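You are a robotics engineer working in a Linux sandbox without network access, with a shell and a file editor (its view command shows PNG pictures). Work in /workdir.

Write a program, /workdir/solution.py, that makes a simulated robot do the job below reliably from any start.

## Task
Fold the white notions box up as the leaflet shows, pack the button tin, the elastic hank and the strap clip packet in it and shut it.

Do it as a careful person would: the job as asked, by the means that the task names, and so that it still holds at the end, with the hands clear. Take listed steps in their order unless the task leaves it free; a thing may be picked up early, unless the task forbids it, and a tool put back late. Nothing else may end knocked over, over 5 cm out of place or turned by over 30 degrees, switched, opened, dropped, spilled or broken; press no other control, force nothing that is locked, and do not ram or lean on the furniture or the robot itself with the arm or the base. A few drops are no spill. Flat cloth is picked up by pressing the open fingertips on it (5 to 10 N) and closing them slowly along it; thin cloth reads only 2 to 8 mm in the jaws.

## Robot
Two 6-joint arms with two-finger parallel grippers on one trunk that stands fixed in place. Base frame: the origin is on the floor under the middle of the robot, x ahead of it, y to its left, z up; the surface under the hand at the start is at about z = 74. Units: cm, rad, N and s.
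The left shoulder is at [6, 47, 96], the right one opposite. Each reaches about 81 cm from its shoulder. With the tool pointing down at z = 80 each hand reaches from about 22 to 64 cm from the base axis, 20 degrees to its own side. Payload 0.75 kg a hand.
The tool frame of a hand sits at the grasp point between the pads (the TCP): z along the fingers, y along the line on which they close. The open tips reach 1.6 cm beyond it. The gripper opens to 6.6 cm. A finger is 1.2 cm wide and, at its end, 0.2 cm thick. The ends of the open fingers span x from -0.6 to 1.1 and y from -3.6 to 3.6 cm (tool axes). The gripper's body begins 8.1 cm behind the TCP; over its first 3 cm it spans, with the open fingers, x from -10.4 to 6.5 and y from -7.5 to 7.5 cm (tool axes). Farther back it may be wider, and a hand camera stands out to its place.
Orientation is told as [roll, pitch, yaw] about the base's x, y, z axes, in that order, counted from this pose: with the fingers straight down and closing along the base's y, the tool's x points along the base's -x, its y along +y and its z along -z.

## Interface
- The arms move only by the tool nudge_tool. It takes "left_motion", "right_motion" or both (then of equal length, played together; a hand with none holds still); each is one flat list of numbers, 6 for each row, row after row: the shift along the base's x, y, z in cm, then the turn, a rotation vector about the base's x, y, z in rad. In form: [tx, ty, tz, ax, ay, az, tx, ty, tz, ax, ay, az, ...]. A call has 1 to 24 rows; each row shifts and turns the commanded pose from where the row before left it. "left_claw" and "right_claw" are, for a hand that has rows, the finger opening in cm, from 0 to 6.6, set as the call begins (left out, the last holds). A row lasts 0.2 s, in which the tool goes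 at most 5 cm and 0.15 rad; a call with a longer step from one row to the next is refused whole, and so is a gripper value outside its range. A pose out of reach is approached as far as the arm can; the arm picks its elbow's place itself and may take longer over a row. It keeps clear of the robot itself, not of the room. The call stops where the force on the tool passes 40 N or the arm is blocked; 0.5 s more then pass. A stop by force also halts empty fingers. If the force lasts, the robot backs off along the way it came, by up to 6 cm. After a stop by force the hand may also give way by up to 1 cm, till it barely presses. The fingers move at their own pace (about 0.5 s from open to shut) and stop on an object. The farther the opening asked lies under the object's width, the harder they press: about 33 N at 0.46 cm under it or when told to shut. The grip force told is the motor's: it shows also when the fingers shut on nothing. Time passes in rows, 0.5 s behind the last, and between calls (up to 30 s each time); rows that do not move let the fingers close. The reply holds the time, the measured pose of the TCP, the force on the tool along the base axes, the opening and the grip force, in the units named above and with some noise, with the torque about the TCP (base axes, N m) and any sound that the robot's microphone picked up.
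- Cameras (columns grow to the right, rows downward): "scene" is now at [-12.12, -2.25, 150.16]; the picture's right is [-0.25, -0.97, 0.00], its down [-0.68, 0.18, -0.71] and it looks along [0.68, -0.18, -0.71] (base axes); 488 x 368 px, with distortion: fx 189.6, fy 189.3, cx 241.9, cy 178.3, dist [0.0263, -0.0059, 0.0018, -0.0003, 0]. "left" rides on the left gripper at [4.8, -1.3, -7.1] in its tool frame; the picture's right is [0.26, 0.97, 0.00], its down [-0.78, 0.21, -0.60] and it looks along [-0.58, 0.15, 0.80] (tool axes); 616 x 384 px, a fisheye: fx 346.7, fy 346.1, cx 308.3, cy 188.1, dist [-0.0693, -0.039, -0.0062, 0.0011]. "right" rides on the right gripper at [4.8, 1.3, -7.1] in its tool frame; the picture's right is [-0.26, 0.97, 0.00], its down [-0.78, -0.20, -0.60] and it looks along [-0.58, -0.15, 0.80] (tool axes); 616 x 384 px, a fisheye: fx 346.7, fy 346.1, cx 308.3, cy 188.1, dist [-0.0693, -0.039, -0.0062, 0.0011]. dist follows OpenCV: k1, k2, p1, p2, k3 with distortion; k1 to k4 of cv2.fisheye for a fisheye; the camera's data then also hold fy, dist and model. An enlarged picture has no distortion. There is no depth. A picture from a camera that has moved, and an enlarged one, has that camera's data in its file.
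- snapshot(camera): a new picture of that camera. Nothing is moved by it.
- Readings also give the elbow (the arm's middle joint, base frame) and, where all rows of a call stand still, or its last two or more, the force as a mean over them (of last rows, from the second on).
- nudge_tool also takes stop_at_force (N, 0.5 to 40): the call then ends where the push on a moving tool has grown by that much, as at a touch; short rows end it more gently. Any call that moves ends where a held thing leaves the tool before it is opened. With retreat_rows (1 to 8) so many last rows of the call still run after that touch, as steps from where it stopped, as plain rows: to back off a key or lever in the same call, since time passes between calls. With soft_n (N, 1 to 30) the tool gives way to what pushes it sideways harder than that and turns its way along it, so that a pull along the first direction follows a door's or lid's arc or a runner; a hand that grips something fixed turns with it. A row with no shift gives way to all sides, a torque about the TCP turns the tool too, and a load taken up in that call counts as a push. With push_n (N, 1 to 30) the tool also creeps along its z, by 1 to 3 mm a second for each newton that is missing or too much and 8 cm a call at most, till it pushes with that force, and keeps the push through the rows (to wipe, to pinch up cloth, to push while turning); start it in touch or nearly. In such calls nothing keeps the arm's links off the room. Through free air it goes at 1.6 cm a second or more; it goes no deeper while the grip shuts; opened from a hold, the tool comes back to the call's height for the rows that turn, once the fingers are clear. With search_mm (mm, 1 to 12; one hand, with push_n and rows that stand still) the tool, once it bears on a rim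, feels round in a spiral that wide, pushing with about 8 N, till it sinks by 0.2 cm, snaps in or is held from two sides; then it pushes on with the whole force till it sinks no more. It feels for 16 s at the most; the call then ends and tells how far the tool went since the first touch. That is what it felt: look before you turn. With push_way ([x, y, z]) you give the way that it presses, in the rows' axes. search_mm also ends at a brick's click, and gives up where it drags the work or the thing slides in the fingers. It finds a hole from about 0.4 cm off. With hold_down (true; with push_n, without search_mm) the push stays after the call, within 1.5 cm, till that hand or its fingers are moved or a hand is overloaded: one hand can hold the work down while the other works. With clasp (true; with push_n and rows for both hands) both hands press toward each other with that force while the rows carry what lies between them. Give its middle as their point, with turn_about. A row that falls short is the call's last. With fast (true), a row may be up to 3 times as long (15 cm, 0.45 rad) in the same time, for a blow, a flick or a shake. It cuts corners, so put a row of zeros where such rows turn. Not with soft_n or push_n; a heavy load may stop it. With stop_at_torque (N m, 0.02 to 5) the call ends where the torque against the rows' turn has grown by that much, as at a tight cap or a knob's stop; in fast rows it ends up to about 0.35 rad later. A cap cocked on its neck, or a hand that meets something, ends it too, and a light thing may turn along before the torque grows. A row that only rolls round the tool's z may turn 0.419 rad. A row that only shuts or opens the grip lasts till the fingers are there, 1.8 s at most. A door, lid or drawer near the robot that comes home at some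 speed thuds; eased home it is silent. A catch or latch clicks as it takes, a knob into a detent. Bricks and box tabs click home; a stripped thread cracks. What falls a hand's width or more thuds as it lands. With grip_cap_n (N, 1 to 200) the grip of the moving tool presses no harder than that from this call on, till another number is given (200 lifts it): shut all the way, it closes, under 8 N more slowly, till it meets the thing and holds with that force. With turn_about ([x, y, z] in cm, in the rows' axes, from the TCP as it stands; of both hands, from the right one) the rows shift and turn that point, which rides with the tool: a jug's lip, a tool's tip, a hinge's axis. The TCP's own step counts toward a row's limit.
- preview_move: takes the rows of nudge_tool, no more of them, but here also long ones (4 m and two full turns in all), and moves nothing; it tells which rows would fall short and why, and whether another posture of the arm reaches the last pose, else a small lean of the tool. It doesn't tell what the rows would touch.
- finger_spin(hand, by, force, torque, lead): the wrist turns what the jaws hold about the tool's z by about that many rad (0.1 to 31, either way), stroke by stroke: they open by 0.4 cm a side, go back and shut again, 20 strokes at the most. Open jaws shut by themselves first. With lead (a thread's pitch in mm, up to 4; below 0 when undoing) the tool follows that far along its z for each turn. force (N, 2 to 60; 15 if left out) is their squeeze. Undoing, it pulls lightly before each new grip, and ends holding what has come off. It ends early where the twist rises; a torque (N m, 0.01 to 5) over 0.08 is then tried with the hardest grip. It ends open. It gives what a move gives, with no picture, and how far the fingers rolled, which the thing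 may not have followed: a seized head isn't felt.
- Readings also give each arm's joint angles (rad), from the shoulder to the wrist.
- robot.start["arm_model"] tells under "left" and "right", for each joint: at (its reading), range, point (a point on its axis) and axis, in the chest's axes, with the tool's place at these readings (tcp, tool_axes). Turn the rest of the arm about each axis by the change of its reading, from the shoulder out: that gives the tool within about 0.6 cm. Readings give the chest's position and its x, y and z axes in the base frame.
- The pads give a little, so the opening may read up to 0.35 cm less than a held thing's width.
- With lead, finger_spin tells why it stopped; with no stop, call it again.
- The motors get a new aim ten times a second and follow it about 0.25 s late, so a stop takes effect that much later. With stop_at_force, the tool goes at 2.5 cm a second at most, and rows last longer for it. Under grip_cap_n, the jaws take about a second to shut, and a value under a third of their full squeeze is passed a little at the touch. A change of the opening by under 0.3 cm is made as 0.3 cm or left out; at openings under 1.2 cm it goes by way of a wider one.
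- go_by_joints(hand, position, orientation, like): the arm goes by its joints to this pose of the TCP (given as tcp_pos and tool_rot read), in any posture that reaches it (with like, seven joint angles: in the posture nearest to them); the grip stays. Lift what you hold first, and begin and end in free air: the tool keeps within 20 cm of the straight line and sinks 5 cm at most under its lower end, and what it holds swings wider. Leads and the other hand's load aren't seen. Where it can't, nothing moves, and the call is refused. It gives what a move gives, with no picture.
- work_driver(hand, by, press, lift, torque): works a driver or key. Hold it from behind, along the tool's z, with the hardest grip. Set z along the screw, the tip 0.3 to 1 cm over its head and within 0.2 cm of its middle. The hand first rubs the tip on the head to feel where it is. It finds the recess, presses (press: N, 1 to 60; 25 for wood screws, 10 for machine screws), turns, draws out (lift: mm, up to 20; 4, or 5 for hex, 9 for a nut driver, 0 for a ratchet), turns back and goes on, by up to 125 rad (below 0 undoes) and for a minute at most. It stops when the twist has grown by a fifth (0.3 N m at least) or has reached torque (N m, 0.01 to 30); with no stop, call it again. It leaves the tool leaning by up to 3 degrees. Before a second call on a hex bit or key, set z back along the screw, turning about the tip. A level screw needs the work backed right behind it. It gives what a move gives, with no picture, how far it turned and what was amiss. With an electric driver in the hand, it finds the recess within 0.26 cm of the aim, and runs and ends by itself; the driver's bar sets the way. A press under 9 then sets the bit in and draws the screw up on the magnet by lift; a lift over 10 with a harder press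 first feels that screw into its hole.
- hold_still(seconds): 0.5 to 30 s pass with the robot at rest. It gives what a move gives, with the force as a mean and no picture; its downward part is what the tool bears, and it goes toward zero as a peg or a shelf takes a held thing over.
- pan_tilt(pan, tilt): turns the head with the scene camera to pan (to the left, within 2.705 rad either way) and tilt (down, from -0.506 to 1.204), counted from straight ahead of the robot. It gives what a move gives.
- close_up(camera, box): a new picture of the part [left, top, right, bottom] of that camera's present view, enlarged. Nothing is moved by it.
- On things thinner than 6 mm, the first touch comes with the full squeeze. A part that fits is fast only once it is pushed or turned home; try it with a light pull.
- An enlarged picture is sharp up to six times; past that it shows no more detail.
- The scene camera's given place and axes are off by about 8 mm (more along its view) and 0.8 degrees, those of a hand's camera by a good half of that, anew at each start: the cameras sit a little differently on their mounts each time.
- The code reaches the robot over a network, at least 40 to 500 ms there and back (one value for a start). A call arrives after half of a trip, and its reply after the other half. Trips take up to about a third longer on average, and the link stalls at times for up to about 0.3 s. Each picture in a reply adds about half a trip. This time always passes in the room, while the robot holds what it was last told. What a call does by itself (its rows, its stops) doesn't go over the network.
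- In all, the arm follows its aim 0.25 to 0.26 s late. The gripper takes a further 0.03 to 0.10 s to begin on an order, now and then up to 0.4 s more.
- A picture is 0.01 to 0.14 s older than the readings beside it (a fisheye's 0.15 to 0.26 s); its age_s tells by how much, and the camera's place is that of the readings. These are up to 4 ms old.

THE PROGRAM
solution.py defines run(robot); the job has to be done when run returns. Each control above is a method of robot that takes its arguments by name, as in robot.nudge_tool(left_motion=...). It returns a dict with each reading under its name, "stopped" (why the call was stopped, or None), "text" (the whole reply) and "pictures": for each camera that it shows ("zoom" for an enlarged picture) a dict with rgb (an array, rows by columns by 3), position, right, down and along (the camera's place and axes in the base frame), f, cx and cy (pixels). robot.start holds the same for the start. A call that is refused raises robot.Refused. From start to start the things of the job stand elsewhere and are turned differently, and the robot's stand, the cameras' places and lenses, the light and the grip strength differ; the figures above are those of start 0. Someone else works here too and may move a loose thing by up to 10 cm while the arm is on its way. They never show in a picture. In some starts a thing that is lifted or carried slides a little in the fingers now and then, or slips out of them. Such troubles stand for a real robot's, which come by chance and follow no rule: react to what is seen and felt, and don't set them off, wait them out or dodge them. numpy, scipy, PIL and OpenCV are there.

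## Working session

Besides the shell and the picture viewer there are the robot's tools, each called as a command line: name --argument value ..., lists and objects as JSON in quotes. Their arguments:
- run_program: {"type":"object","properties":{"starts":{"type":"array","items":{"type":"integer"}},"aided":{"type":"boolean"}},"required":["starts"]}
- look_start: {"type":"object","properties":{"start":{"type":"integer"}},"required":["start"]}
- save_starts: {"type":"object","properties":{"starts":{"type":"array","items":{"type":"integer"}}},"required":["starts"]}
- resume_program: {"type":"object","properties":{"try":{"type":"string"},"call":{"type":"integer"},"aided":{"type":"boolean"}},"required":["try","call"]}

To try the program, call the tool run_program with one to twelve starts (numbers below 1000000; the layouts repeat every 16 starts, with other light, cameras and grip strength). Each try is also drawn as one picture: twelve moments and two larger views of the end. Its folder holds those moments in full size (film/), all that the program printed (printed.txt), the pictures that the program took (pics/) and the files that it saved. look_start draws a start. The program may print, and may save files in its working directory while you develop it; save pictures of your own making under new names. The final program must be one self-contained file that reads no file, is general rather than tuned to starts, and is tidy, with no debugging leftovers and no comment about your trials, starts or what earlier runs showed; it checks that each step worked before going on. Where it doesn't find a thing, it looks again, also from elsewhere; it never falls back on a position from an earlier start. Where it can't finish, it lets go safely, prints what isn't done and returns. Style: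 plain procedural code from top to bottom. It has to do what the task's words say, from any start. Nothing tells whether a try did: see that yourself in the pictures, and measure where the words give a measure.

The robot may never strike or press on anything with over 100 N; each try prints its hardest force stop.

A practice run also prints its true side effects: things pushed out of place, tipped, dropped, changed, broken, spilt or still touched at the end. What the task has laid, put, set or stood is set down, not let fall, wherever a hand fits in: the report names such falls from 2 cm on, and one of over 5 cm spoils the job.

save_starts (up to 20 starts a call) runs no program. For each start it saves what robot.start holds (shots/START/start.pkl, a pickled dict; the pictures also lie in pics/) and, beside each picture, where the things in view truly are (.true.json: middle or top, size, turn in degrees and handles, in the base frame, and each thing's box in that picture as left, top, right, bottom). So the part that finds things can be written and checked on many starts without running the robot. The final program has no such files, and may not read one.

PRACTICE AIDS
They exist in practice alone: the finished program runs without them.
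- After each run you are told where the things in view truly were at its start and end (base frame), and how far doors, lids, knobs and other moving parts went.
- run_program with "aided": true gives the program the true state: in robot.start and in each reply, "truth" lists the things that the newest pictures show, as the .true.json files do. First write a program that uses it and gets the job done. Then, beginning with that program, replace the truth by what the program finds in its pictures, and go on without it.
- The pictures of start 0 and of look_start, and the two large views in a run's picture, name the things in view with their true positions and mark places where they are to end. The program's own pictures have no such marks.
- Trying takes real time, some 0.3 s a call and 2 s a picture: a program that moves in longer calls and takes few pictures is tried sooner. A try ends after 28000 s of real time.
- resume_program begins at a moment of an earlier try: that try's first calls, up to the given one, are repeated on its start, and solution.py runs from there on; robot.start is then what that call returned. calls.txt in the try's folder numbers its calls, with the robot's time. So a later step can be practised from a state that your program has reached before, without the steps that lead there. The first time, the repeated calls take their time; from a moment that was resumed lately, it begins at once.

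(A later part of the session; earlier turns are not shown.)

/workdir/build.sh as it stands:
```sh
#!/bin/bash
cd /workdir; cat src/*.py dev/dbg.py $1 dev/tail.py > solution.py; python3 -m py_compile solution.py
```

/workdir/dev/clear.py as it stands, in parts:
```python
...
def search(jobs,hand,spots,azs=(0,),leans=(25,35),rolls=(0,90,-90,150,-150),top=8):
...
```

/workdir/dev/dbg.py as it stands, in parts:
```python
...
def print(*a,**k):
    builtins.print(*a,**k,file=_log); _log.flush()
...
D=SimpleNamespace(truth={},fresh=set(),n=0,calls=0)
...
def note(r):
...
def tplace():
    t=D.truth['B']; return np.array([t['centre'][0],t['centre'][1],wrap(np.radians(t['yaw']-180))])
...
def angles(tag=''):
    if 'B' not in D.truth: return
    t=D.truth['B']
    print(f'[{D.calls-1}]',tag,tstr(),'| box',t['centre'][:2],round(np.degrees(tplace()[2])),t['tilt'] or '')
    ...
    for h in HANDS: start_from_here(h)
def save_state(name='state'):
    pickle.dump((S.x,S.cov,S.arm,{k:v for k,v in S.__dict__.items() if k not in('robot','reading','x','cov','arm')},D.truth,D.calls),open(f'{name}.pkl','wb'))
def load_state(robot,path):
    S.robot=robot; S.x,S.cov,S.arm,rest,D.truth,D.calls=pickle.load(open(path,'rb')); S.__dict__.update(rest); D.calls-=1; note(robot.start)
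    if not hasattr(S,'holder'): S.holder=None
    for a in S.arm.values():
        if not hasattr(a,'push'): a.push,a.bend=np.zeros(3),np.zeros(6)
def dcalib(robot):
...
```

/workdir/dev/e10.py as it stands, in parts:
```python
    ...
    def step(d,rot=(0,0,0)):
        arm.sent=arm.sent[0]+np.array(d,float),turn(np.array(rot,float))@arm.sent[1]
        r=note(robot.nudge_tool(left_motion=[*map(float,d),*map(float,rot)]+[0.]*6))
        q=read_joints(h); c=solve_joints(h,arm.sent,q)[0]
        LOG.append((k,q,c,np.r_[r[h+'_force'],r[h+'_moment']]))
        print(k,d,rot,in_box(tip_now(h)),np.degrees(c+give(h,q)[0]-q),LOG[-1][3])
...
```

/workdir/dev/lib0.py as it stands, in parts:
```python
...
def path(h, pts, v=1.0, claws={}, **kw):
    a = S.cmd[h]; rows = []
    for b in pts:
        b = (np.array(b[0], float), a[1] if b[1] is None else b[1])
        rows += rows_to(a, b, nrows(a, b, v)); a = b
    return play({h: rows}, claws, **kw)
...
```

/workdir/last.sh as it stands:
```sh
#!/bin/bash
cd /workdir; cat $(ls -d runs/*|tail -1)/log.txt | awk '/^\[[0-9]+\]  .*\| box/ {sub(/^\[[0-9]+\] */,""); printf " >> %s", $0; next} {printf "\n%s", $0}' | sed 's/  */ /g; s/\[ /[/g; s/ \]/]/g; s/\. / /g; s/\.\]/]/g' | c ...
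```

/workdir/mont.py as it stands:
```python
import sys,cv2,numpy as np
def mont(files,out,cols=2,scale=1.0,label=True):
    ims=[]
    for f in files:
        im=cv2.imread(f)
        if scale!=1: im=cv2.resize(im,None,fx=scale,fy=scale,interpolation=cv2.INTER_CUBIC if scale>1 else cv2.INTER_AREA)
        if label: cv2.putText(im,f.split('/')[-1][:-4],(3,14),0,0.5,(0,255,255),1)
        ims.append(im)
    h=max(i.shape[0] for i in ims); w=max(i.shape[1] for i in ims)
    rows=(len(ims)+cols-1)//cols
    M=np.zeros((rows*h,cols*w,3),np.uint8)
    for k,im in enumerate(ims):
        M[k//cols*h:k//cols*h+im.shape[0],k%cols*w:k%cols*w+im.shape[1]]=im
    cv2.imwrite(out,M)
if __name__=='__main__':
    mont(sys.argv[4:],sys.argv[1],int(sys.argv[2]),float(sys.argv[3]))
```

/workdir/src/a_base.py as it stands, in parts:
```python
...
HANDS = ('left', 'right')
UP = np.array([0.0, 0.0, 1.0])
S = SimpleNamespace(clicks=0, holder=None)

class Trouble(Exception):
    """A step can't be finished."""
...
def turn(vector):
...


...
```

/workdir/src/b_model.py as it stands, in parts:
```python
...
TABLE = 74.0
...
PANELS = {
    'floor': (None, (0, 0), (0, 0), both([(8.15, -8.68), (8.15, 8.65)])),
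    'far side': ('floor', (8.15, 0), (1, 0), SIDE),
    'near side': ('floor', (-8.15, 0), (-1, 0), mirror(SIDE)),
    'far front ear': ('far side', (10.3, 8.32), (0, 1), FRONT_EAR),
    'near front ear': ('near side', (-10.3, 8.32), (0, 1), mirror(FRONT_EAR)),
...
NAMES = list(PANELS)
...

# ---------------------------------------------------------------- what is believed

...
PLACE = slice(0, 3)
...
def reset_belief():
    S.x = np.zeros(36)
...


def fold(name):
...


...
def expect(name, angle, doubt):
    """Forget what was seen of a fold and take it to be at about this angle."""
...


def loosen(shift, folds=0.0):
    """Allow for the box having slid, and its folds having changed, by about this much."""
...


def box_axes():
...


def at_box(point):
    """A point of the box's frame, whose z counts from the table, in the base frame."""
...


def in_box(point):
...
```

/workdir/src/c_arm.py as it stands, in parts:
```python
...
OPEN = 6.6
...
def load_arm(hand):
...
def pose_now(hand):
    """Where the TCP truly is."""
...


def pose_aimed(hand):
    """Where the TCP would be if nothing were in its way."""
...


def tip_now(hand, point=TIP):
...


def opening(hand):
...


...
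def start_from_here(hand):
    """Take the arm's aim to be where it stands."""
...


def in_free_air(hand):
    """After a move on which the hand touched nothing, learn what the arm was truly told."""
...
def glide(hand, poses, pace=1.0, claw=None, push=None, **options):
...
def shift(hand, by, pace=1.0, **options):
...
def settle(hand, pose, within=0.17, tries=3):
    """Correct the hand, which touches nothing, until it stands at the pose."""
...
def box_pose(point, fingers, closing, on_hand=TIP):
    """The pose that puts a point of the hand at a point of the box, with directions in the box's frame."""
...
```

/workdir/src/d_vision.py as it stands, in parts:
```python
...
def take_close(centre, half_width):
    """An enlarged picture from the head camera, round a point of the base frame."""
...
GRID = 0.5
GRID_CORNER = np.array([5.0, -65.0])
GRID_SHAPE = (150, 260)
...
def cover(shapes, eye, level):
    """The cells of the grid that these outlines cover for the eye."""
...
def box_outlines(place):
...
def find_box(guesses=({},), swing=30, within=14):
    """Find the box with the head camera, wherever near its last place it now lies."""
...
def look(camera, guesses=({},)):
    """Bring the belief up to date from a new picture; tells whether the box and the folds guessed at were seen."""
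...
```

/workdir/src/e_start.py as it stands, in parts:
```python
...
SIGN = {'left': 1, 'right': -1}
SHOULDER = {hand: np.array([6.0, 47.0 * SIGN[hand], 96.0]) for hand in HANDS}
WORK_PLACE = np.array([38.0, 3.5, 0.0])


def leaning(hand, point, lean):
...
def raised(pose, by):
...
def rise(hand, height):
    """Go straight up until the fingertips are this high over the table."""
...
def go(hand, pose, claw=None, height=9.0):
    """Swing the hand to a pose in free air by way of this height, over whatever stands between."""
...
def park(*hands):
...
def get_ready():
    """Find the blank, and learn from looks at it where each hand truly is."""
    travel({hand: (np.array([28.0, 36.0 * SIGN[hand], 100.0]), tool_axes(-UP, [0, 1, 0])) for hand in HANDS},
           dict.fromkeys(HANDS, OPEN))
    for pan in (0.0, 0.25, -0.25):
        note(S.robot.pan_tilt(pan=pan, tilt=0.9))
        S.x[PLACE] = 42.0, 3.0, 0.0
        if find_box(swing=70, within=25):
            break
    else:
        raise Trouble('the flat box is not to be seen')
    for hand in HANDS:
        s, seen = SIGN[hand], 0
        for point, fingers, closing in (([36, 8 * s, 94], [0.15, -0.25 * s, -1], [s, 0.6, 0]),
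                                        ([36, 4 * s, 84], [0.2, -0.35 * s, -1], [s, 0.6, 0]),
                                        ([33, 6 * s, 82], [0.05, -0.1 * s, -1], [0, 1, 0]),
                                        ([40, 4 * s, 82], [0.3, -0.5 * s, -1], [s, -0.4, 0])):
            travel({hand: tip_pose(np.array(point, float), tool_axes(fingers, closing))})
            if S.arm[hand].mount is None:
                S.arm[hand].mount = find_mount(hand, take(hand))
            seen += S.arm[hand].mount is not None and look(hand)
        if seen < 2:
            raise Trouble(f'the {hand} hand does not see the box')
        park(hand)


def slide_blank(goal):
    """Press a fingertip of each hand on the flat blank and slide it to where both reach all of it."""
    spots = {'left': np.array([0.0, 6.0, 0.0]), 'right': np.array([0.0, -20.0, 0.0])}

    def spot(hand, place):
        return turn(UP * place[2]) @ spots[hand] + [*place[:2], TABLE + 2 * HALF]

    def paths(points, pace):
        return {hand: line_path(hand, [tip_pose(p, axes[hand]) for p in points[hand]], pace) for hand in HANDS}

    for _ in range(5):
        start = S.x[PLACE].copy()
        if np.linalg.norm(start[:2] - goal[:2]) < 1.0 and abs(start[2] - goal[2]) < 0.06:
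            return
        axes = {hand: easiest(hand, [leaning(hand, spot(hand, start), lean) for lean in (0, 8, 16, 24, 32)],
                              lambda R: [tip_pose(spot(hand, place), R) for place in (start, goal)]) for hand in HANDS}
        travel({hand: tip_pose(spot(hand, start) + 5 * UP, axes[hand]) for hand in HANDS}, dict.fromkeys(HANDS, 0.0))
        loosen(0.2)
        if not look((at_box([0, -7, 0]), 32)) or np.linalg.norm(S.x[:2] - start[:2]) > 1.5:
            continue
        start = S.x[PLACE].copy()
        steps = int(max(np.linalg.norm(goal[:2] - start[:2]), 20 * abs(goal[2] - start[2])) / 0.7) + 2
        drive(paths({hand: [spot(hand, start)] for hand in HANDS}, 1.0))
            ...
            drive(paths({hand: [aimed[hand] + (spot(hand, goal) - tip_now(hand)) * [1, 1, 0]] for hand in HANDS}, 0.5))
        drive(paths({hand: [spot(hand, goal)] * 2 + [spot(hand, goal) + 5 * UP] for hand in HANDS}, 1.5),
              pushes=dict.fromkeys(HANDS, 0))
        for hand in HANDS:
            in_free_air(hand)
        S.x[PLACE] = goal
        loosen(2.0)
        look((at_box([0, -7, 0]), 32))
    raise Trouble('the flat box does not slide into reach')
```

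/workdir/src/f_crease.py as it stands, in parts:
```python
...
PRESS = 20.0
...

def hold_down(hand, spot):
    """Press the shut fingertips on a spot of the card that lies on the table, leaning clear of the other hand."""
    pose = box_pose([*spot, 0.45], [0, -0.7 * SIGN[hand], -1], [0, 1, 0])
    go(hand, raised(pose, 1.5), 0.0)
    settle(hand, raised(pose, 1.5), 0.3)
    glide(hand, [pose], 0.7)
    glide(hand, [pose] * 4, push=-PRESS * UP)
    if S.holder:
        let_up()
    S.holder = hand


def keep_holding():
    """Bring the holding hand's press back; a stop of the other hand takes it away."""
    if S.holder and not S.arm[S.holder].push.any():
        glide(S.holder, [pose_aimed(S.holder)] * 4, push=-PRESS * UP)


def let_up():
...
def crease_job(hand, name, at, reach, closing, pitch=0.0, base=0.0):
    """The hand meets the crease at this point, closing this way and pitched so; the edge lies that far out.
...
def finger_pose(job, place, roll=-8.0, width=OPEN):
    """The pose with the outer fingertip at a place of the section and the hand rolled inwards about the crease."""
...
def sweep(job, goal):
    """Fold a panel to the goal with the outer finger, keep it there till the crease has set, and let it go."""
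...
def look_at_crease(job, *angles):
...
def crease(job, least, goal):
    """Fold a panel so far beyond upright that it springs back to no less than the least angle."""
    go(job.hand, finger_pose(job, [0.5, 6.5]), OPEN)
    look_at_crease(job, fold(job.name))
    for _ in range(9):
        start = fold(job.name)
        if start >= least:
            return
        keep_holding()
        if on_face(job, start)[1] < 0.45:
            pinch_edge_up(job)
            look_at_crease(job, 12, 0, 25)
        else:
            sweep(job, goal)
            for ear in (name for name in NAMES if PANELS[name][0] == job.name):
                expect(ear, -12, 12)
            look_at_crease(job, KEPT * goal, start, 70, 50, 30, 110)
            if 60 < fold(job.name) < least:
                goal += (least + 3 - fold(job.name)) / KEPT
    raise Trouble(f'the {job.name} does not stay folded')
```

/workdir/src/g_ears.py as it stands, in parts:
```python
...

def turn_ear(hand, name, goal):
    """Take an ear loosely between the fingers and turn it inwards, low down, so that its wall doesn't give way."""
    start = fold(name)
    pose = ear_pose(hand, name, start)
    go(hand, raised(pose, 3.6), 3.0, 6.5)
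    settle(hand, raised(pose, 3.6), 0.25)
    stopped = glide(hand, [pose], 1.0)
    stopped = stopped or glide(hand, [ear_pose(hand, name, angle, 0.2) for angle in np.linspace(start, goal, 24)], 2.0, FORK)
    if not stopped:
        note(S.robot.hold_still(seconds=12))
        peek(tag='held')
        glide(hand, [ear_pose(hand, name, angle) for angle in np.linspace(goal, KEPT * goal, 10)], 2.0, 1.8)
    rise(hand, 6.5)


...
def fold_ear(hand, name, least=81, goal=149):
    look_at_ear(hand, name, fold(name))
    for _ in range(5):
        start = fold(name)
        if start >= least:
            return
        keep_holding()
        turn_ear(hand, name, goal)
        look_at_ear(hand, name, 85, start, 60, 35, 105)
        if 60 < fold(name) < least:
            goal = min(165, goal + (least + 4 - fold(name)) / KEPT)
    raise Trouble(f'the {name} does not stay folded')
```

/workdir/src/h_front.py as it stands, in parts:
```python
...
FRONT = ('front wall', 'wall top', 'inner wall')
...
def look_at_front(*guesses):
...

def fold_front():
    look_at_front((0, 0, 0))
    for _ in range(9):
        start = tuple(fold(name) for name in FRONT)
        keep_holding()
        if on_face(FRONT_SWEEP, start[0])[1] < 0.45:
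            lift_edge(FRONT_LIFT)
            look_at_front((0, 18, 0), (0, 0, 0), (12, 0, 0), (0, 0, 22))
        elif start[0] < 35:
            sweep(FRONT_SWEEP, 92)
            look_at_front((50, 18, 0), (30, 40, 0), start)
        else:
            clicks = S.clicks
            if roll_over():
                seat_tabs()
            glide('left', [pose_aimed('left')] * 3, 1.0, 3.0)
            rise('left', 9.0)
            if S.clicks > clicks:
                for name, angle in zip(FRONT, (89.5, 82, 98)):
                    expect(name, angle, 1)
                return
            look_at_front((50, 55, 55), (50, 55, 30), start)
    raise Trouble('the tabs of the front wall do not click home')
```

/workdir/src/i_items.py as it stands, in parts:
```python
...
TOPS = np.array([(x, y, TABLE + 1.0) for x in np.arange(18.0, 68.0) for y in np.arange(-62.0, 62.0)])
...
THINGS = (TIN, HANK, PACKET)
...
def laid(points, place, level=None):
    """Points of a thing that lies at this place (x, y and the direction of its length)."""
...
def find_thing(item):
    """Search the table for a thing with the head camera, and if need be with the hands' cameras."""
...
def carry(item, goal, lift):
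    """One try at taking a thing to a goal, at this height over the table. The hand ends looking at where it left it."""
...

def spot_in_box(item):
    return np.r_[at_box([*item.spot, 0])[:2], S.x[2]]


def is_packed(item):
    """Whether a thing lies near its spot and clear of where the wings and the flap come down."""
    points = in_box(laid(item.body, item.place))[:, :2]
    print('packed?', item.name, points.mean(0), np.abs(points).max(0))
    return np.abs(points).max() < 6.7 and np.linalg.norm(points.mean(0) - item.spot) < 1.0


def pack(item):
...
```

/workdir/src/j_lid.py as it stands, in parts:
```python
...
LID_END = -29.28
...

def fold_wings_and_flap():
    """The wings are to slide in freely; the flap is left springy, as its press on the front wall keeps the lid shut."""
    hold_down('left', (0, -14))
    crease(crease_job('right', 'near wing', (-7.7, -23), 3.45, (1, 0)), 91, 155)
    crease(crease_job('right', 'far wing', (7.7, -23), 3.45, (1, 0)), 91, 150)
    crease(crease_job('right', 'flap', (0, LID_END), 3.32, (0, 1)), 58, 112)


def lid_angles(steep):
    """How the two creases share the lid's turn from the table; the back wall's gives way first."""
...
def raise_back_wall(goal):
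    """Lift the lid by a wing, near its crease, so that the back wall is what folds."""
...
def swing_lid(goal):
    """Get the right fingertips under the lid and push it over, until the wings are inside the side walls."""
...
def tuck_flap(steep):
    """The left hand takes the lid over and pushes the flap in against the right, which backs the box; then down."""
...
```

View /workdir/start0/pics/000_scene.png

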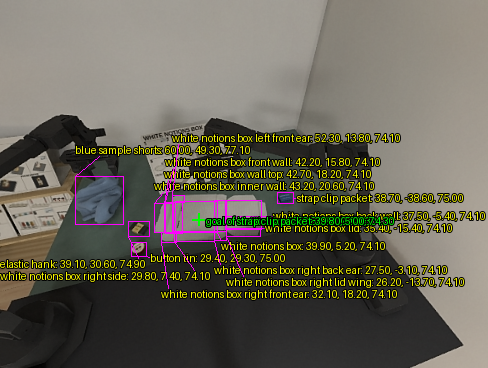

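```bash
cd /workdir; cp -r src old/src_0355
python3 - <<'EOF'
import re
def sub(path, old, new, count=1):
    s=open(path).read()
    assert old in s, (path, old)
    open(path,'w').write(s.replace(old,new,count))

# holding
sub('src/f_crease.py', '''def hold_down(hand, spot):
    """Press the shut fingertips on a spot of the card that lies on the table, leaning clear of the other hand."""
    pose = box_pose([*spot, 0.45], [0, -0.7 * SIGN[hand], -1], [0, 1, 0])
    go(hand, raised(pose, 1.5), 0.0)
    settle(hand, raised(pose, 1.5), 0.3)
    glide(hand, [pose], 0.7)
    glide(hand, [pose] * 4, push=-PRESS * UP)
    if S.holder:
        let_up()
    S.holder = hand


def keep_holding():
    """Bring the holding hand's press back; a stop of the other hand takes it away."""
    if S.holder and not S.arm[S.holder].push.any():
        glide(S.holder, [pose_aimed(S.holder)] * 4, push=-PRESS * UP)
''', '''def hold_down(hand, spot, height=0.45, lean=0.7):
    """Press the shut fingertips on a spot of the box, leaning clear of the other hand, which then lets go."""
    if S.holder == hand:
        if spot == S.spot:
            return
        let_up()
    pose = box_pose([*spot, height], [0, -lean * SIGN[hand], -1], [0, 1, 0])
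    go(hand, raised(pose, 1.5), 0.0)
    settle(hand, raised(pose, 1.5), 0.3)
    glide(hand, [pose], 0.7)
    glide(hand, [pose] * 4, push=-PRESS * UP)
    if S.holder:
        let_up()
    S.holder, S.spot = hand, spot


def keep_holding():
    """Make sure that the box is held, and bring the press back, which a stop of the other hand takes away."""
    if np.linalg.norm(in_box(tip_now(S.holder))[:2] - S.spot) > 3.0 or not lies_at(WORK_PLACE, 3.0):
        raise Trouble('the box has been moved')
    if not S.arm[S.holder].push.any():
        glide(S.holder, [pose_aimed(S.holder)] * 4, push=-PRESS * UP)
''')
sub('src/f_crease.py', '''            for ear in (name for name in NAMES if PANELS[name][0] == job.name):
                expect(ear, -12, 12)
''', '''            for ear in (name for name in NAMES if PANELS[name][0] == job.name and fold(name) < 30):
                expect(ear, -12, 12)
''')
s=open('src/f_crease.py').read().rstrip('\n')+'''


SIDES = [crease_job('left', name, (x, 4), 4.2, (-1, 0), 16) for name, x in (('near side', -8.15), ('far side', 8.15))]


def fold_sides():
    hold_down('right', (0, -4))
    for job, goal in zip(SIDES, (146, 157)):
        crease(job, 86, goal)


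'''
open('src/f_crease.py','w').write(s)

sub('src/g_ears.py', '''        turn_ear(hand, name, goal)
''', '''        turn_ear(hand, name, goal)
        expect(PANELS[name][0], 84, 5)
''')
s=open('src/g_ears.py').read().rstrip('\n')+'''


def fold_ears():
    for hand, holder, spot, end in (('left', 'right', (0, -4), 'front'), ('right', 'left', (0, 4), 'back')):
        hold_down(holder, spot)
        for side in ('near', 'far'):
            fold_ear(hand, f'{side} {end} ear')


def set_sides_upright():
    """Turning the ears lets the side walls sag outwards; push them back until the ears rest on the floor."""
    hold_down('right', (0, -4))
    for job in SIDES:
        go(job.hand, finger_pose(job, [0.5, 6.5]), OPEN)
        look_at_crease(job, fold(job.name))
        for goal in (97, 101):
            if fold(job.name) < 86:
                keep_holding()
                sweep(job, goal)
                look_at_crease(job, 89)
        if fold(job.name) < 80:
            raise Trouble(f'the {job.name} does not stand upright')


'''
open('src/g_ears.py','w').write(s)

sub('src/h_front.py', '''def fold_front():
    look_at_front((0, 0, 0))
''', '''def fold_front():
    hold_down('right', (0, -4))
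    look_at_front(tuple(fold(name) for name in FRONT))
''')
sub('src/h_front.py', '''                    expect(name, angle, 1)
                return
''', '''                    expect(name, angle, 1)
                return let_up()
''')

# sliding
sub('src/e_start.py', '''def slide_blank(goal):
    """Press a fingertip of each hand on the flat blank and slide it to where both reach all of it."""
    spots = {'left': np.array([0.0, 6.0, 0.0]), 'right': np.array([0.0, -20.0, 0.0])}
''', '''def lies_at(place, within):
    return np.linalg.norm(S.x[:2] - place[:2]) < within and abs(S.x[2] - place[2]) < 0.06 * within


def slide_box(goal=WORK_PLACE):
    """Press a fingertip on the box's floor and one on its flat lid, and slide it to where both hands reach all of it."""
    spots = {'left': np.r_[FREE_SPOT if fold('front wall') > 10 else (0.0, 6.0), 0.0], 'right': np.array([0.0, -20.0, 0.0])}
''')
sub('src/e_start.py', '''        start = S.x[PLACE].copy()
        if np.linalg.norm(start[:2] - goal[:2]) < 1.0 and abs(start[2] - goal[2]) < 0.06:
            return
''', '''        if lies_at(goal, 1.0):
            return park(*HANDS)
        clear_the_way(goal)
        start = S.x[PLACE].copy()
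''')
sub('src/e_start.py', '''    for _ in range(5):
        if lies_at''', '''    for _ in range(6):
        if lies_at''')
sub('src/e_start.py', "the flat box does not slide into reach')", "the box does not slide into reach')\n\n")
sub('src/e_start.py', '''WORK_PLACE = np.array([38.0, 3.5, 0.0])
''', '''WORK_PLACE = np.array([38.0, 3.5, 0.0])
FREE_SPOT = (4.5, 1.5)
''')
sub('src/e_start.py', '''        raise Trouble('the flat box is not to be seen')
''', '''        raise Trouble('the flat box is not to be seen')
''')
sub('src/e_start.py', '''            raise Trouble(f'the {hand} hand does not see the box')
        park(hand)
''', '''            raise Trouble(f'the {hand} hand does not see the box')
        park(hand)
    for item in THINGS:
        find_thing(item)
''')

s=open('src/i_items.py').read().rstrip('\n')
s=s.replace('''def spot_in_box(item):''', '''def room_beside(shapes):
    """For each cell of the grid, how far it is from the nearest of these outlines."""
    return GRID * cv2.distanceTransform(1 - cover(shapes, 1e4 * UP, TABLE), cv2.DIST_L2, 5)


def room_at(room, points):
    return room[tuple(np.clip(np.round((points[:, :2] - GRID_CORNER) / GRID).astype(int), 0, np.array(GRID_SHAPE) - 1).T)]


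def clear_the_way(goal):
    """Set aside what lies where the box slides to the goal, or where the fingers work at its edges there."""
    for item in THINGS:
        for _ in range(4):
            on_way = room_beside([shape for place in np.linspace(S.x[PLACE], goal, 8) for shape in box_outlines(place)])
            room = np.minimum(on_way + 1.5, room_beside(box_outlines(goal)))
            if is_packed(item) or room_at(room, laid(item.body, item.place)).min() > 2.7:
                break
            room = np.minimum(room, room_beside([laid(other.body, other.place) for other in THINGS if other is not item]))
            spots = TOPS[(TOPS[:, 0] > 31) & (TOPS[:, 0] < 48), :2]
            shortfall = [4.0 - room_at(room, laid(item.body, np.r_[spot, item.place[2]], TABLE)).min() for spot in spots]
            cost = np.linalg.norm(spots - item.place[:2], axis=1) + 30 * np.maximum(0, shortfall)
            park(*HANDS)
            carry(item, np.r_[spots[cost.argmin()], item.place[2]], 3.2)


def spot_in_box(item):''')
s=s.replace('''    print('packed?', item.name, points.mean(0), np.abs(points).max(0))
''','')
s+='''


def pack_things():
    for item in THINGS:
        pack(item)


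'''
open('src/i_items.py','w').write(s)

sub('src/j_lid.py', '''    crease(crease_job('right', 'flap', (0, LID_END), 3.32, (0, 1)), 58, 112)
''', '''    crease(crease_job('right', 'flap', (0, LID_END), 3.32, (0, 1)), 58, 112)
    park('right')
    let_up()
''')
s=open('src/j_lid.py').read().rstrip('\n')+'''


def see_lid(*guesses):
    """See how the back wall and the lid stand, near one of the guesses; gives the lid's turn from the table."""
    loosen(0.5, 2.0)
    for name in ('near wing', 'far wing', 'flap'):
        expect(name, fold(name), 6)
    look((at_box([0, -6, 6]), 26), [dict(zip(('back wall', 'lid'), guess)) for guess in guesses])
    return fold('back wall') + fold('lid')


def shut_lid():
    steep = fold('back wall') + fold('lid')
    for _ in range(6):
        if steep > 174:
            return
        if steep < 25:
            hold_down('left', FREE_SPOT)
            raise_back_wall(85)
            rise('right', 22.0)
            steep = see_lid((35, 0), (0, 0), (50, 0))
            continue
        hold_down('left', (0, 8.45), 4.7, 1.0)
        swing_lid(153)
        S.holder = None
        glide('left', [pose_aimed('left')] * 3, push=0)
        shift('left', box_axes() @ [0, 6, 4], 1.5)
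        in_free_air('left')
        see_lid((90, 62))
        tuck_flap(153)
        park(*HANDS)
        steep = see_lid((88, 92), (88, 82), (60, 58), (75, 65))
    raise Trouble('the lid does not stay shut')


'''
open('src/j_lid.py','w').write(s)

open('src/k_run.py','w').write('''# ---------------------------------------------------------------- the job

STEPS = (('fold the side walls up', fold_sides), ('turn the ears in', fold_ears),
         ('set the side walls upright', set_sides_upright), ('fold and lock the front wall', fold_front),
         ('fold the wings and the flap', fold_wings_and_flap), ('pack the three things', pack_things),
         ('shut the lid', shut_lid))


def let_go():
    """Take all pressure off the box and get both hands clear of it."""
    S.holder = None
    for hand in HANDS:
        glide(hand, [pose_now(hand)] * 3, 1.0, push=0)
        glide(hand, [pose_now(hand)] * 3, 1.0, min(OPEN, opening(hand) + 1.0))
    park(*HANDS)


def work_at(step):
    """Do a step. Where it fails, let go, find the box anew, bring it back to its place and go on from what is seen."""
    for _ in range(2):
        try:
            return step()
        except Trouble as trouble:
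            print('Again:', trouble)
            let_go()
            loosen(0.5, 3.0)
            if find_box() and fold('back wall') < 10:
                slide_box()
    step()


def run(robot):
    S.robot = robot
    note(robot.start)
    reset_belief()
    S.arm = {hand: load_arm(hand) for hand in HANDS}
    for hand in HANDS:
        start_from_here(hand)
    left = list(STEPS)
    try:
        get_ready()
        slide_box()
        while left:
            work_at(left[0][1])
            left.pop(0)
    except (Trouble, robot.Refused) as trouble:
        print(f'Stopped, as {trouble}. Not done: {", ".join(name for name, _ in left)}.')
        let_go()


''')
sub('src/a_base.py','S = SimpleNamespace(clicks=0, holder=None)','S = SimpleNamespace(clicks=0, holder=None, spot=None)')
# dbg: things in the state
sub('dev/dbg.py', '''def save_state(name='state'):
''', '''def save_state(name='state'):
    S.things=[None if t.place is None else t.place.copy() for t in THINGS]
''')
sub('dev/dbg.py', '''    if not hasattr(S,'holder'): S.holder=None
''', '''    if not hasattr(S,'holder'): S.holder=None
    for t,p in zip(THINGS,getattr(S,'things',[None]*3)): t.place=p
''')
EOF
cat > dev/full.py <<'EOF'
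RESUME=None
VERBOSE=False
exec(open('/workdir/dev/cfg.py').read()) if False else None
def _quiet():
    global trace,show,peek
    if not VERBOSE:
        trace=lambda *a,**k: None
        show=lambda *a,**k: None
        peek=lambda *a,**k: None
def titems():
    for it in THINGS:
        t=D.truth.get(it.name)
        if t and 'B' in D.truth: print('   true',it.name,(np.array(t['centre'][:2])-tplace()[:2])@turn(UP*tplace()[2])[:2,:2],t['yaw'],t['centre'][2],t.get('tilt'),'believed',None if it.place is None else in_box([*it.place[:2],0])[:2])
def _wrap(name,fn):
    def f(*a,**k):
        save_state(name); print(f'=== {name} at call {D.calls-1} t {S.reading["time_s"]:.0f}')
        r=fn(*a,**k)
        if name in('pack_things','slide_box'): titems()
        return r
    return f
STEPS=tuple((n,_wrap(f.__name__,f)) for n,f in STEPS)
slide_box=_wrap('slide_box',slide_box)
_full=run
def run(robot):
    global STEPS
    _quiet()
    if RESUME is None:
        _full(robot)
    else:
        load_state(robot,f'/workdir/runs/{RESUME[0]}/{RESUME[1]}.pkl')
        names=['slide_box','fold_sides','fold_ears','set_sides_upright','fold_front','fold_wings_and_flap','pack_things','shut_lid']
        first=RESUME[2] if len(RESUME)>2 else RESUME[1]
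        k=names.index(first)
        if k==0: slide_box()
        for n,f in STEPS[max(0,k-1):names.index(UNTIL)]: work_at(f)
    print(f'=== end at call {D.calls-1} t {S.reading["time_s"]:.0f}')
    take_close(at_box([0,0,3]),16); angles('END'); titems()
EOF
sed -i '/^exec(open/d' dev/full.py
cat > mk.sh <<'EOF'
#!/bin/bash
# mk.sh [python lines overriding RESUME/VERBOSE/UNTIL ...]
cd /workdir; (cat dev/full.py; echo "UNTIL='shut_lid'"; for l in "$@"; do echo "$l"; done) > tmp/exp.py; ./build.sh tmp/exp.py
EOF
chmod +x mk.sh; ./mk.sh "RESUME=('069_start10','state','shut_lid')" "VERBOSE=True" "D.only=('fwing','nwing','flap','lid','BW')"; echo ok
```

```text
ok
```

resume_program --try "069_start10" --call 468 --aided true

```text
start 10: the program ran to its end; ended at 997 s after 75 calls; force stops 0; side effects: none; picture: runs/070_start10/film.png
truly, at the start (base frame, cm): white notions box middle [40.4, 8.5, 74.1], turned 180.0 degrees; button tin middle [33.7, 36.0, 75.0], turned -88.0 degrees; white notions box inside top [40.4, 8.3, 74.3], turned 180.0 degrees; elastic hank middle [44.0, 38.2, 74.9], turned -96.0 degrees; strap clip packet middle [42.7, -33.1, 75.0], turned -77.0 degrees; white notions box inner wall middle [40.4, 24.2, 74.1], turned to 0.0 degrees (shut 90.0, open 0.0); white notions box wall top middle [40.4, 21.8, 74.1], turned to -0.0 degrees (shut 90.0, open 0.0); white notions box front wall middle [40.4, 19.3, 74.1], turned to -0.0 degrees (shut 90.0, open 0.0); white notions box right front ear middle [30.1, 19.5, 74.1], turned to -0.0 degrees (shut 90.0, open 0.0); white notions box left front ear middle [50.7, 19.5, 74.1], turned to -0.0 degrees (shut 90.0, open 0.0); white notions box right back ear middle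 [30.1, -2.3, 74.1], turned to 0.0 degrees (shut 90.0, open 0.0); white notions box right side middle [30.1, 8.5, 74.1], turned to 0.0 degrees (shut 90.0, open 0.0); white notions box right lid wing middle [31.0, -12.9, 74.1], turned to 0.0 degrees (shut 90.0, open 0.0); white notions box back wall middle [40.4, -2.4, 74.1], turned to -0.0 degrees (shut 90.0, open 0.0); white notions box lid middle [40.4, -12.7, 74.1], turned to 0.0 degrees (shut 90.0, open 0.0); white notions box left side middle [50.7, 8.4, 74.1], turned to 0.0 degrees (shut 90.0, open 0.0)
truly, at the end (base frame, cm): white notions box middle [38.0, 4.4, 74.1], turned 179.0 degrees; white notions box inside top [38.0, 4.2, 74.3], turned 179.0 degrees; strap clip packet middle [35.2, 0.6, 75.3], turned 0.0 degrees; white notions box wall top middle [38.2, 12.7, 78.5], turned to 81.5 degrees (shut 90.0, open 0.0); white notions box front wall middle [38.2, 13.1, 76.3], turned to 89.4 degrees (shut 90.0, open 0.0); white notions box inner wall middle [38.1, 12.4, 76.4], turned to 97.5 degrees (shut 90.0, open 0.0); white notions box lid flap middle [38.1, 11.9, 76.1], turned to 85.8 degrees (shut 90.0, open 0.0); white notions box right side middle [29.8, 4.6, 76.3], turned to 89.8 degrees (shut 90.0, open 0.0); white notions box right lid wing middle [30.3, 4.1, 76.5], turned to 89.7 degrees (shut 90.0, open 0.0); white notions box lid middle [38.0, 3.7, 78.1], turned to 94.1 degrees (shut 90.0, open 0.0); white notions box right back ear middle [32.1, -3.8, 76.3], turned to 89.4 degrees (shut 90.0, open 0.0); white notions box back wall middle [37.8, -4.3, 76.3], turned to 88.2 degrees (shut 90.0, open 0.0); white notions box left lid wing middle [45.5, 3.8, 76.5], turned to 94.6 degrees (shut 90.0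, open 0.0); white notions box left side middle [46.1, 4.2, 76.3], turned to 89.5 degrees (shut 90.0, open 0.0)
truly, parts that move: white notions box inner wall turns from 90 (shut) to 0 (open) degrees: 0 at the start, 0 to 97.6 on the way, 97.5 at the end; white notions box wall top turns from 90 (shut) to 0 (open) degrees: -0 at the start, -0 to 81.5 on the way, 81.5 at the end; white notions box front wall turns from 90 (shut) to 0 (open) degrees: -0 at the start, -0 to 89.4 on the way, 89.4 at the end; white notions box right front ear turns from 90 (shut) to 0 (open) degrees: -0 at the start, -0 to 89.5 on the way, 89.5 at the end; white notions box left front ear turns from 90 (shut) to 0 (open) degrees: -0 at the start, -0 to -0 on the way, -0 at the end; white notions box right back ear turns from 90 (shut) to 0 (open) degrees: 0 at the start, 0 to 90.1 on the way, 89.4 at the end; white notions box right side turns from 90 (shut) to 0 (open) degrees: 0 at the start, 0 to 89.9 on the way, 89.8 at the end; white notions box right lid wing turns from 90 (shut) to 0 (open) degrees: 0 at the start, 0 to 96.8 on the way, 89.7 at the end
```

```bash
cd /workdir; ./last.sh 190
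```

```text
=== shut_lid at call 468 t 872
[476] pinched right tip [-7.56 -19.51 1.84] off [-0.1 -0.01 -0.09] F [-1 -0 8] w 0.28 >> fwing=95? nwing=92 flap=76 | box [38.2, 3.4] 0 
[478] up right tip [-7.7 -8.27 10.8] off [-0.24 0.17 -0.19] F [-9 -20 -2] w 0.26 >> BW=77 lid=5 fwing=95? nwing=90 flap=76 | box [38.2, 3.4] 0 
[481] down right tip [-7.75 -15.15 8.8] off [-0.29 0.3 0.02] F [6 13 -4] w 0.26 >> BW=41 lid=2 fwing=95? nwing=90 flap=76 | box [38.2, 3.5] 0 
[486] fit scene share 0.81 n 339 sur 1.1 place [38.26 3.69] -0.5 BW=35 fwing=95 nwing=91 flap=79 >> true BW=35 fwing=95? nwing=90 flap=76 | box [38.2, 3.5] 0 
[497] under right tip [0.1 -23.14 8.61] off [0.1 -0.09 0.04] F [-5 -2 5] w 0.0 >> BW=35 fwing=95 nwing=90 flap=76 | box [38.2, 3.6] 0 
[499] swing right tip [-0.02 -16.52 13.86] off [-0.02 0.19 0.29] F [1 -1 -7] w 0.0 >> BW=58 lid=3 fwing=95 nwing=90 flap=76 | box [38.2, 3.6] 0 
[501] swing right tip [-0.25 -8.97 13.55] off [-0.25 0.02 0.01] F [-7 -8 2] w 0.0 >> BW=84 lid=7 fwing=95 nwing=90 flap=76 | box [38.2, 3.6] 0 1
[503] swing right tip [0.09 -5.05 11.03] off [0.09 -0.31 -0.16] F [-6 -9 3] w 0.0 >> BW=91 lid=28 fwing=95 nwing=90 flap=76 | box [38.2, 3.6] 0 1
[505] swing right tip [0.07 -1.91 8.23] off [0.07 -0.42 -0.27] F [-6 -9 5] w 0.0 >> BW=91 lid=61 fwing=95 nwing=90 flap=76 | box [38.2, 3.6] 0 1
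[509] POOR FIT scene share 0.73 n 139 shows True t 1.1
[511] POOR FIT scene share 0.72 n 133 shows True t 1.2
[511] fit scene share 0.72 n 133 sur 0.8 place [38.19 3.86] -0.7 BW=93 lid=58 fwing=95 nwing=91 flap=78 >> true BW=91 lid=60 fwing=95 nwing=90 flap=76 | box [38.2, 3.8] 0 
[511] POOR FIT scene share 0.72 n 136 shows True t 1.1
[511] fit scene share 0.73 n 139 sur 0.6 place [38.17 3.84] -0.6 BW=93 lid=58 fwing=95 nwing=91 flap=78 >> true BW=91 lid=60 fwing=95 nwing=90 flap=76 | box [38.2, 3.8] 0 
[515] on lid left tip [-0.17 6.43 10.31] off [-0.17 -0.2 -0.09] F [10 -10 -3] w 4.61 >> BW=91 lid=65 fwing=95 nwing=90 flap=76 | box [38.2, 3.9] 0 
[520] backed right tip [0.08 -9.41 2] off [0.08 -0.11 -0.2] F [-8 -9 3] w 0.0 >> BW=91 lid=72 fwing=95 nwing=90 flap=76 | box [38.2, 3.9] 0 
[522] tucked left tip [0.04 4.62 7.66] off [0.04 -0.03 -0.04] F [-8 18 3] w 4.77
[522] tucked right tip [0.07 -8.98 2.1] off [0.07 0.32 -0.1] F [8 1 -9] w 0.0 >> BW=90 lid=74 fwing=95 nwing=90 flap=121 | box [38.3, 3.9] 0 
[524] down left tip [-0.12 4.74 5.55] off [-0.12 -0.27 0.09] F [10 -1 -1] w 4.75 >> BW=90 lid=81 fwing=95 nwing=90 flap=125 | box [38.3, 3.8] 0 
[526] open left tip [-0.43 4.89 5.48] off [-0.43 -0.5 -0.06] F [-5 5 3] w 5.5 >> BW=91 lid=80 fwing=95 nwing=90 flap=113 | box [37.9, 4.1] -1 
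[528] open left tip [-0.49 5.77 5.19] off [-0.49 0.01 -0.43] F [-3 2 3] w 6.02 >> BW=90 lid=84 fwing=95 nwing=90 flap=94 | box [37.8, 4.2] -1 
[530] open left tip [-0.11 6.26 5.45] off [-0.11 0.18 -0.35] F [-8 8 1] w 6.6 >> BW=89 lid=85 fwing=95 nwing=90 flap=93 | box [38.0, 4.4] -1 
[534] flush left tip [-0.07 6.26 4.56] off [-0.07 0.07 -0.5] F [1 -1 13] w 6.56 >> BW=88 lid=94 fwing=95 nwing=90 flap=86 | box [38.0, 4.4] -1 
[540] POOR FIT scene share 0.68 n 162 shows False t 1.2
[542] POOR FIT scene share 0.85 n 121 shows False t 1.3
[542] fit scene share 0.85 n 121 sur 0.4 place [37.94 4.58] -1.3 BW=93 lid=88 fwing=95 nwing=91 flap=78 >> true BW=88 lid=94 fwing=95 nwing=90 flap=86 | box [38.0, 4.4] -1 
[542] POOR FIT scene share 0.75 n 154 shows False t 1.2
[542] fit scene share 0.75 n 154 sur 0.6 place [37.95 4.58] -1.3 BW=94 lid=93 fwing=95 nwing=91 flap=78 >> true BW=88 lid=94 fwing=95 nwing=90 flap=86 | box [38.0, 4.4] -1 
=== end at call 542 t 993
[543] END BW=88 lid=94 fwing=95 nwing=90 flap=86 | box [38.0, 4.4] -1 
 true button tin [3.77 -3.93] -127.0 75.3 0 believed None
 true elastic hank [-2.16 3.46] 178.0 75.2 0 believed None
 true strap clip packet [-2.73 -3.85] 0.0 75.3 0 believed None
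```

```bash
cd /workdir; ls runs/070_start10/pics | tail -3; python3 mont.py tmp/m.png 2 0.8 runs/070_start10/pics/$(ls runs/070_start10/pics | grep png | tail -1) runs/070_start10/$(ls runs/070_start10 | grep ov_ | tail -1)
```

```text
602_zoom.png
603_zoom.json
603_zoom.png
```

View /workdir/tmp/m.png

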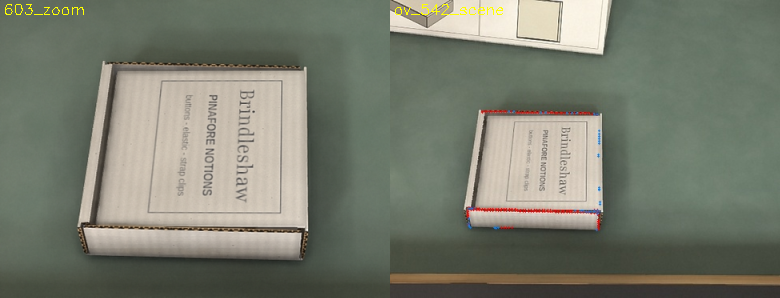

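```bash
cd /workdir; cat > sum.py <<'EOF'
import sys,glob,re,os
n=int(sys.argv[1]) if len(sys.argv)>1 else 1
for d in sorted(glob.glob('/workdir/runs/*'),key=lambda s:(int(os.path.basename(s).split('_')[0]),int(s.split('start')[1])))[-n:]:
    p=d+'/log.txt'
    if not os.path.exists(p): p=d+'/printed.txt'
    L=open(p).read().split('\n')
    out=[];stops=[];poor=0;last=''
    for l in L:
        m=re.match(r'=== (\w+) at call (\d+) t (\d+)',l)
        if m: out.append(f"{m[1].replace('fold_','').replace('_upright','').replace('_and_flap','').replace('_things','')}@{m[2]}"); last=m[3]
        elif 'STOP' in l:
            m=re.search(r'([\d.]+) N',l); out.append('!'+(m[1] if m else l.split('STOP')[1].strip()[:22].replace(' ','_')))
        elif 'POOR' in l: poor+=1
        elif l.startswith(('Again','Stopped')): out.append('<<'+l[:90]+'>>')
        elif l.startswith('plan'): out.append('c'+l.split()[1][0]+l.split()[3 if l.split()[1]!='strap' else 4][0])
        elif 'TEXT' in l and 'heard' in l: out.append('{'+l.split('heard')[1].strip(': ')[:24]+'}')
        elif 'Error' in l or 'Refused' in l: out.append('ERR '+l[:200])
    end=[l for l in L if ' END ' in l]
    print(os.path.basename(d),f't={last} poor={poor}',' '.join(out)); 
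    if end: print('    ',re.sub(r'\s+',' ',end[-1])[:200])
EOF
./mk.sh; echo ok
```

```text
ok
```

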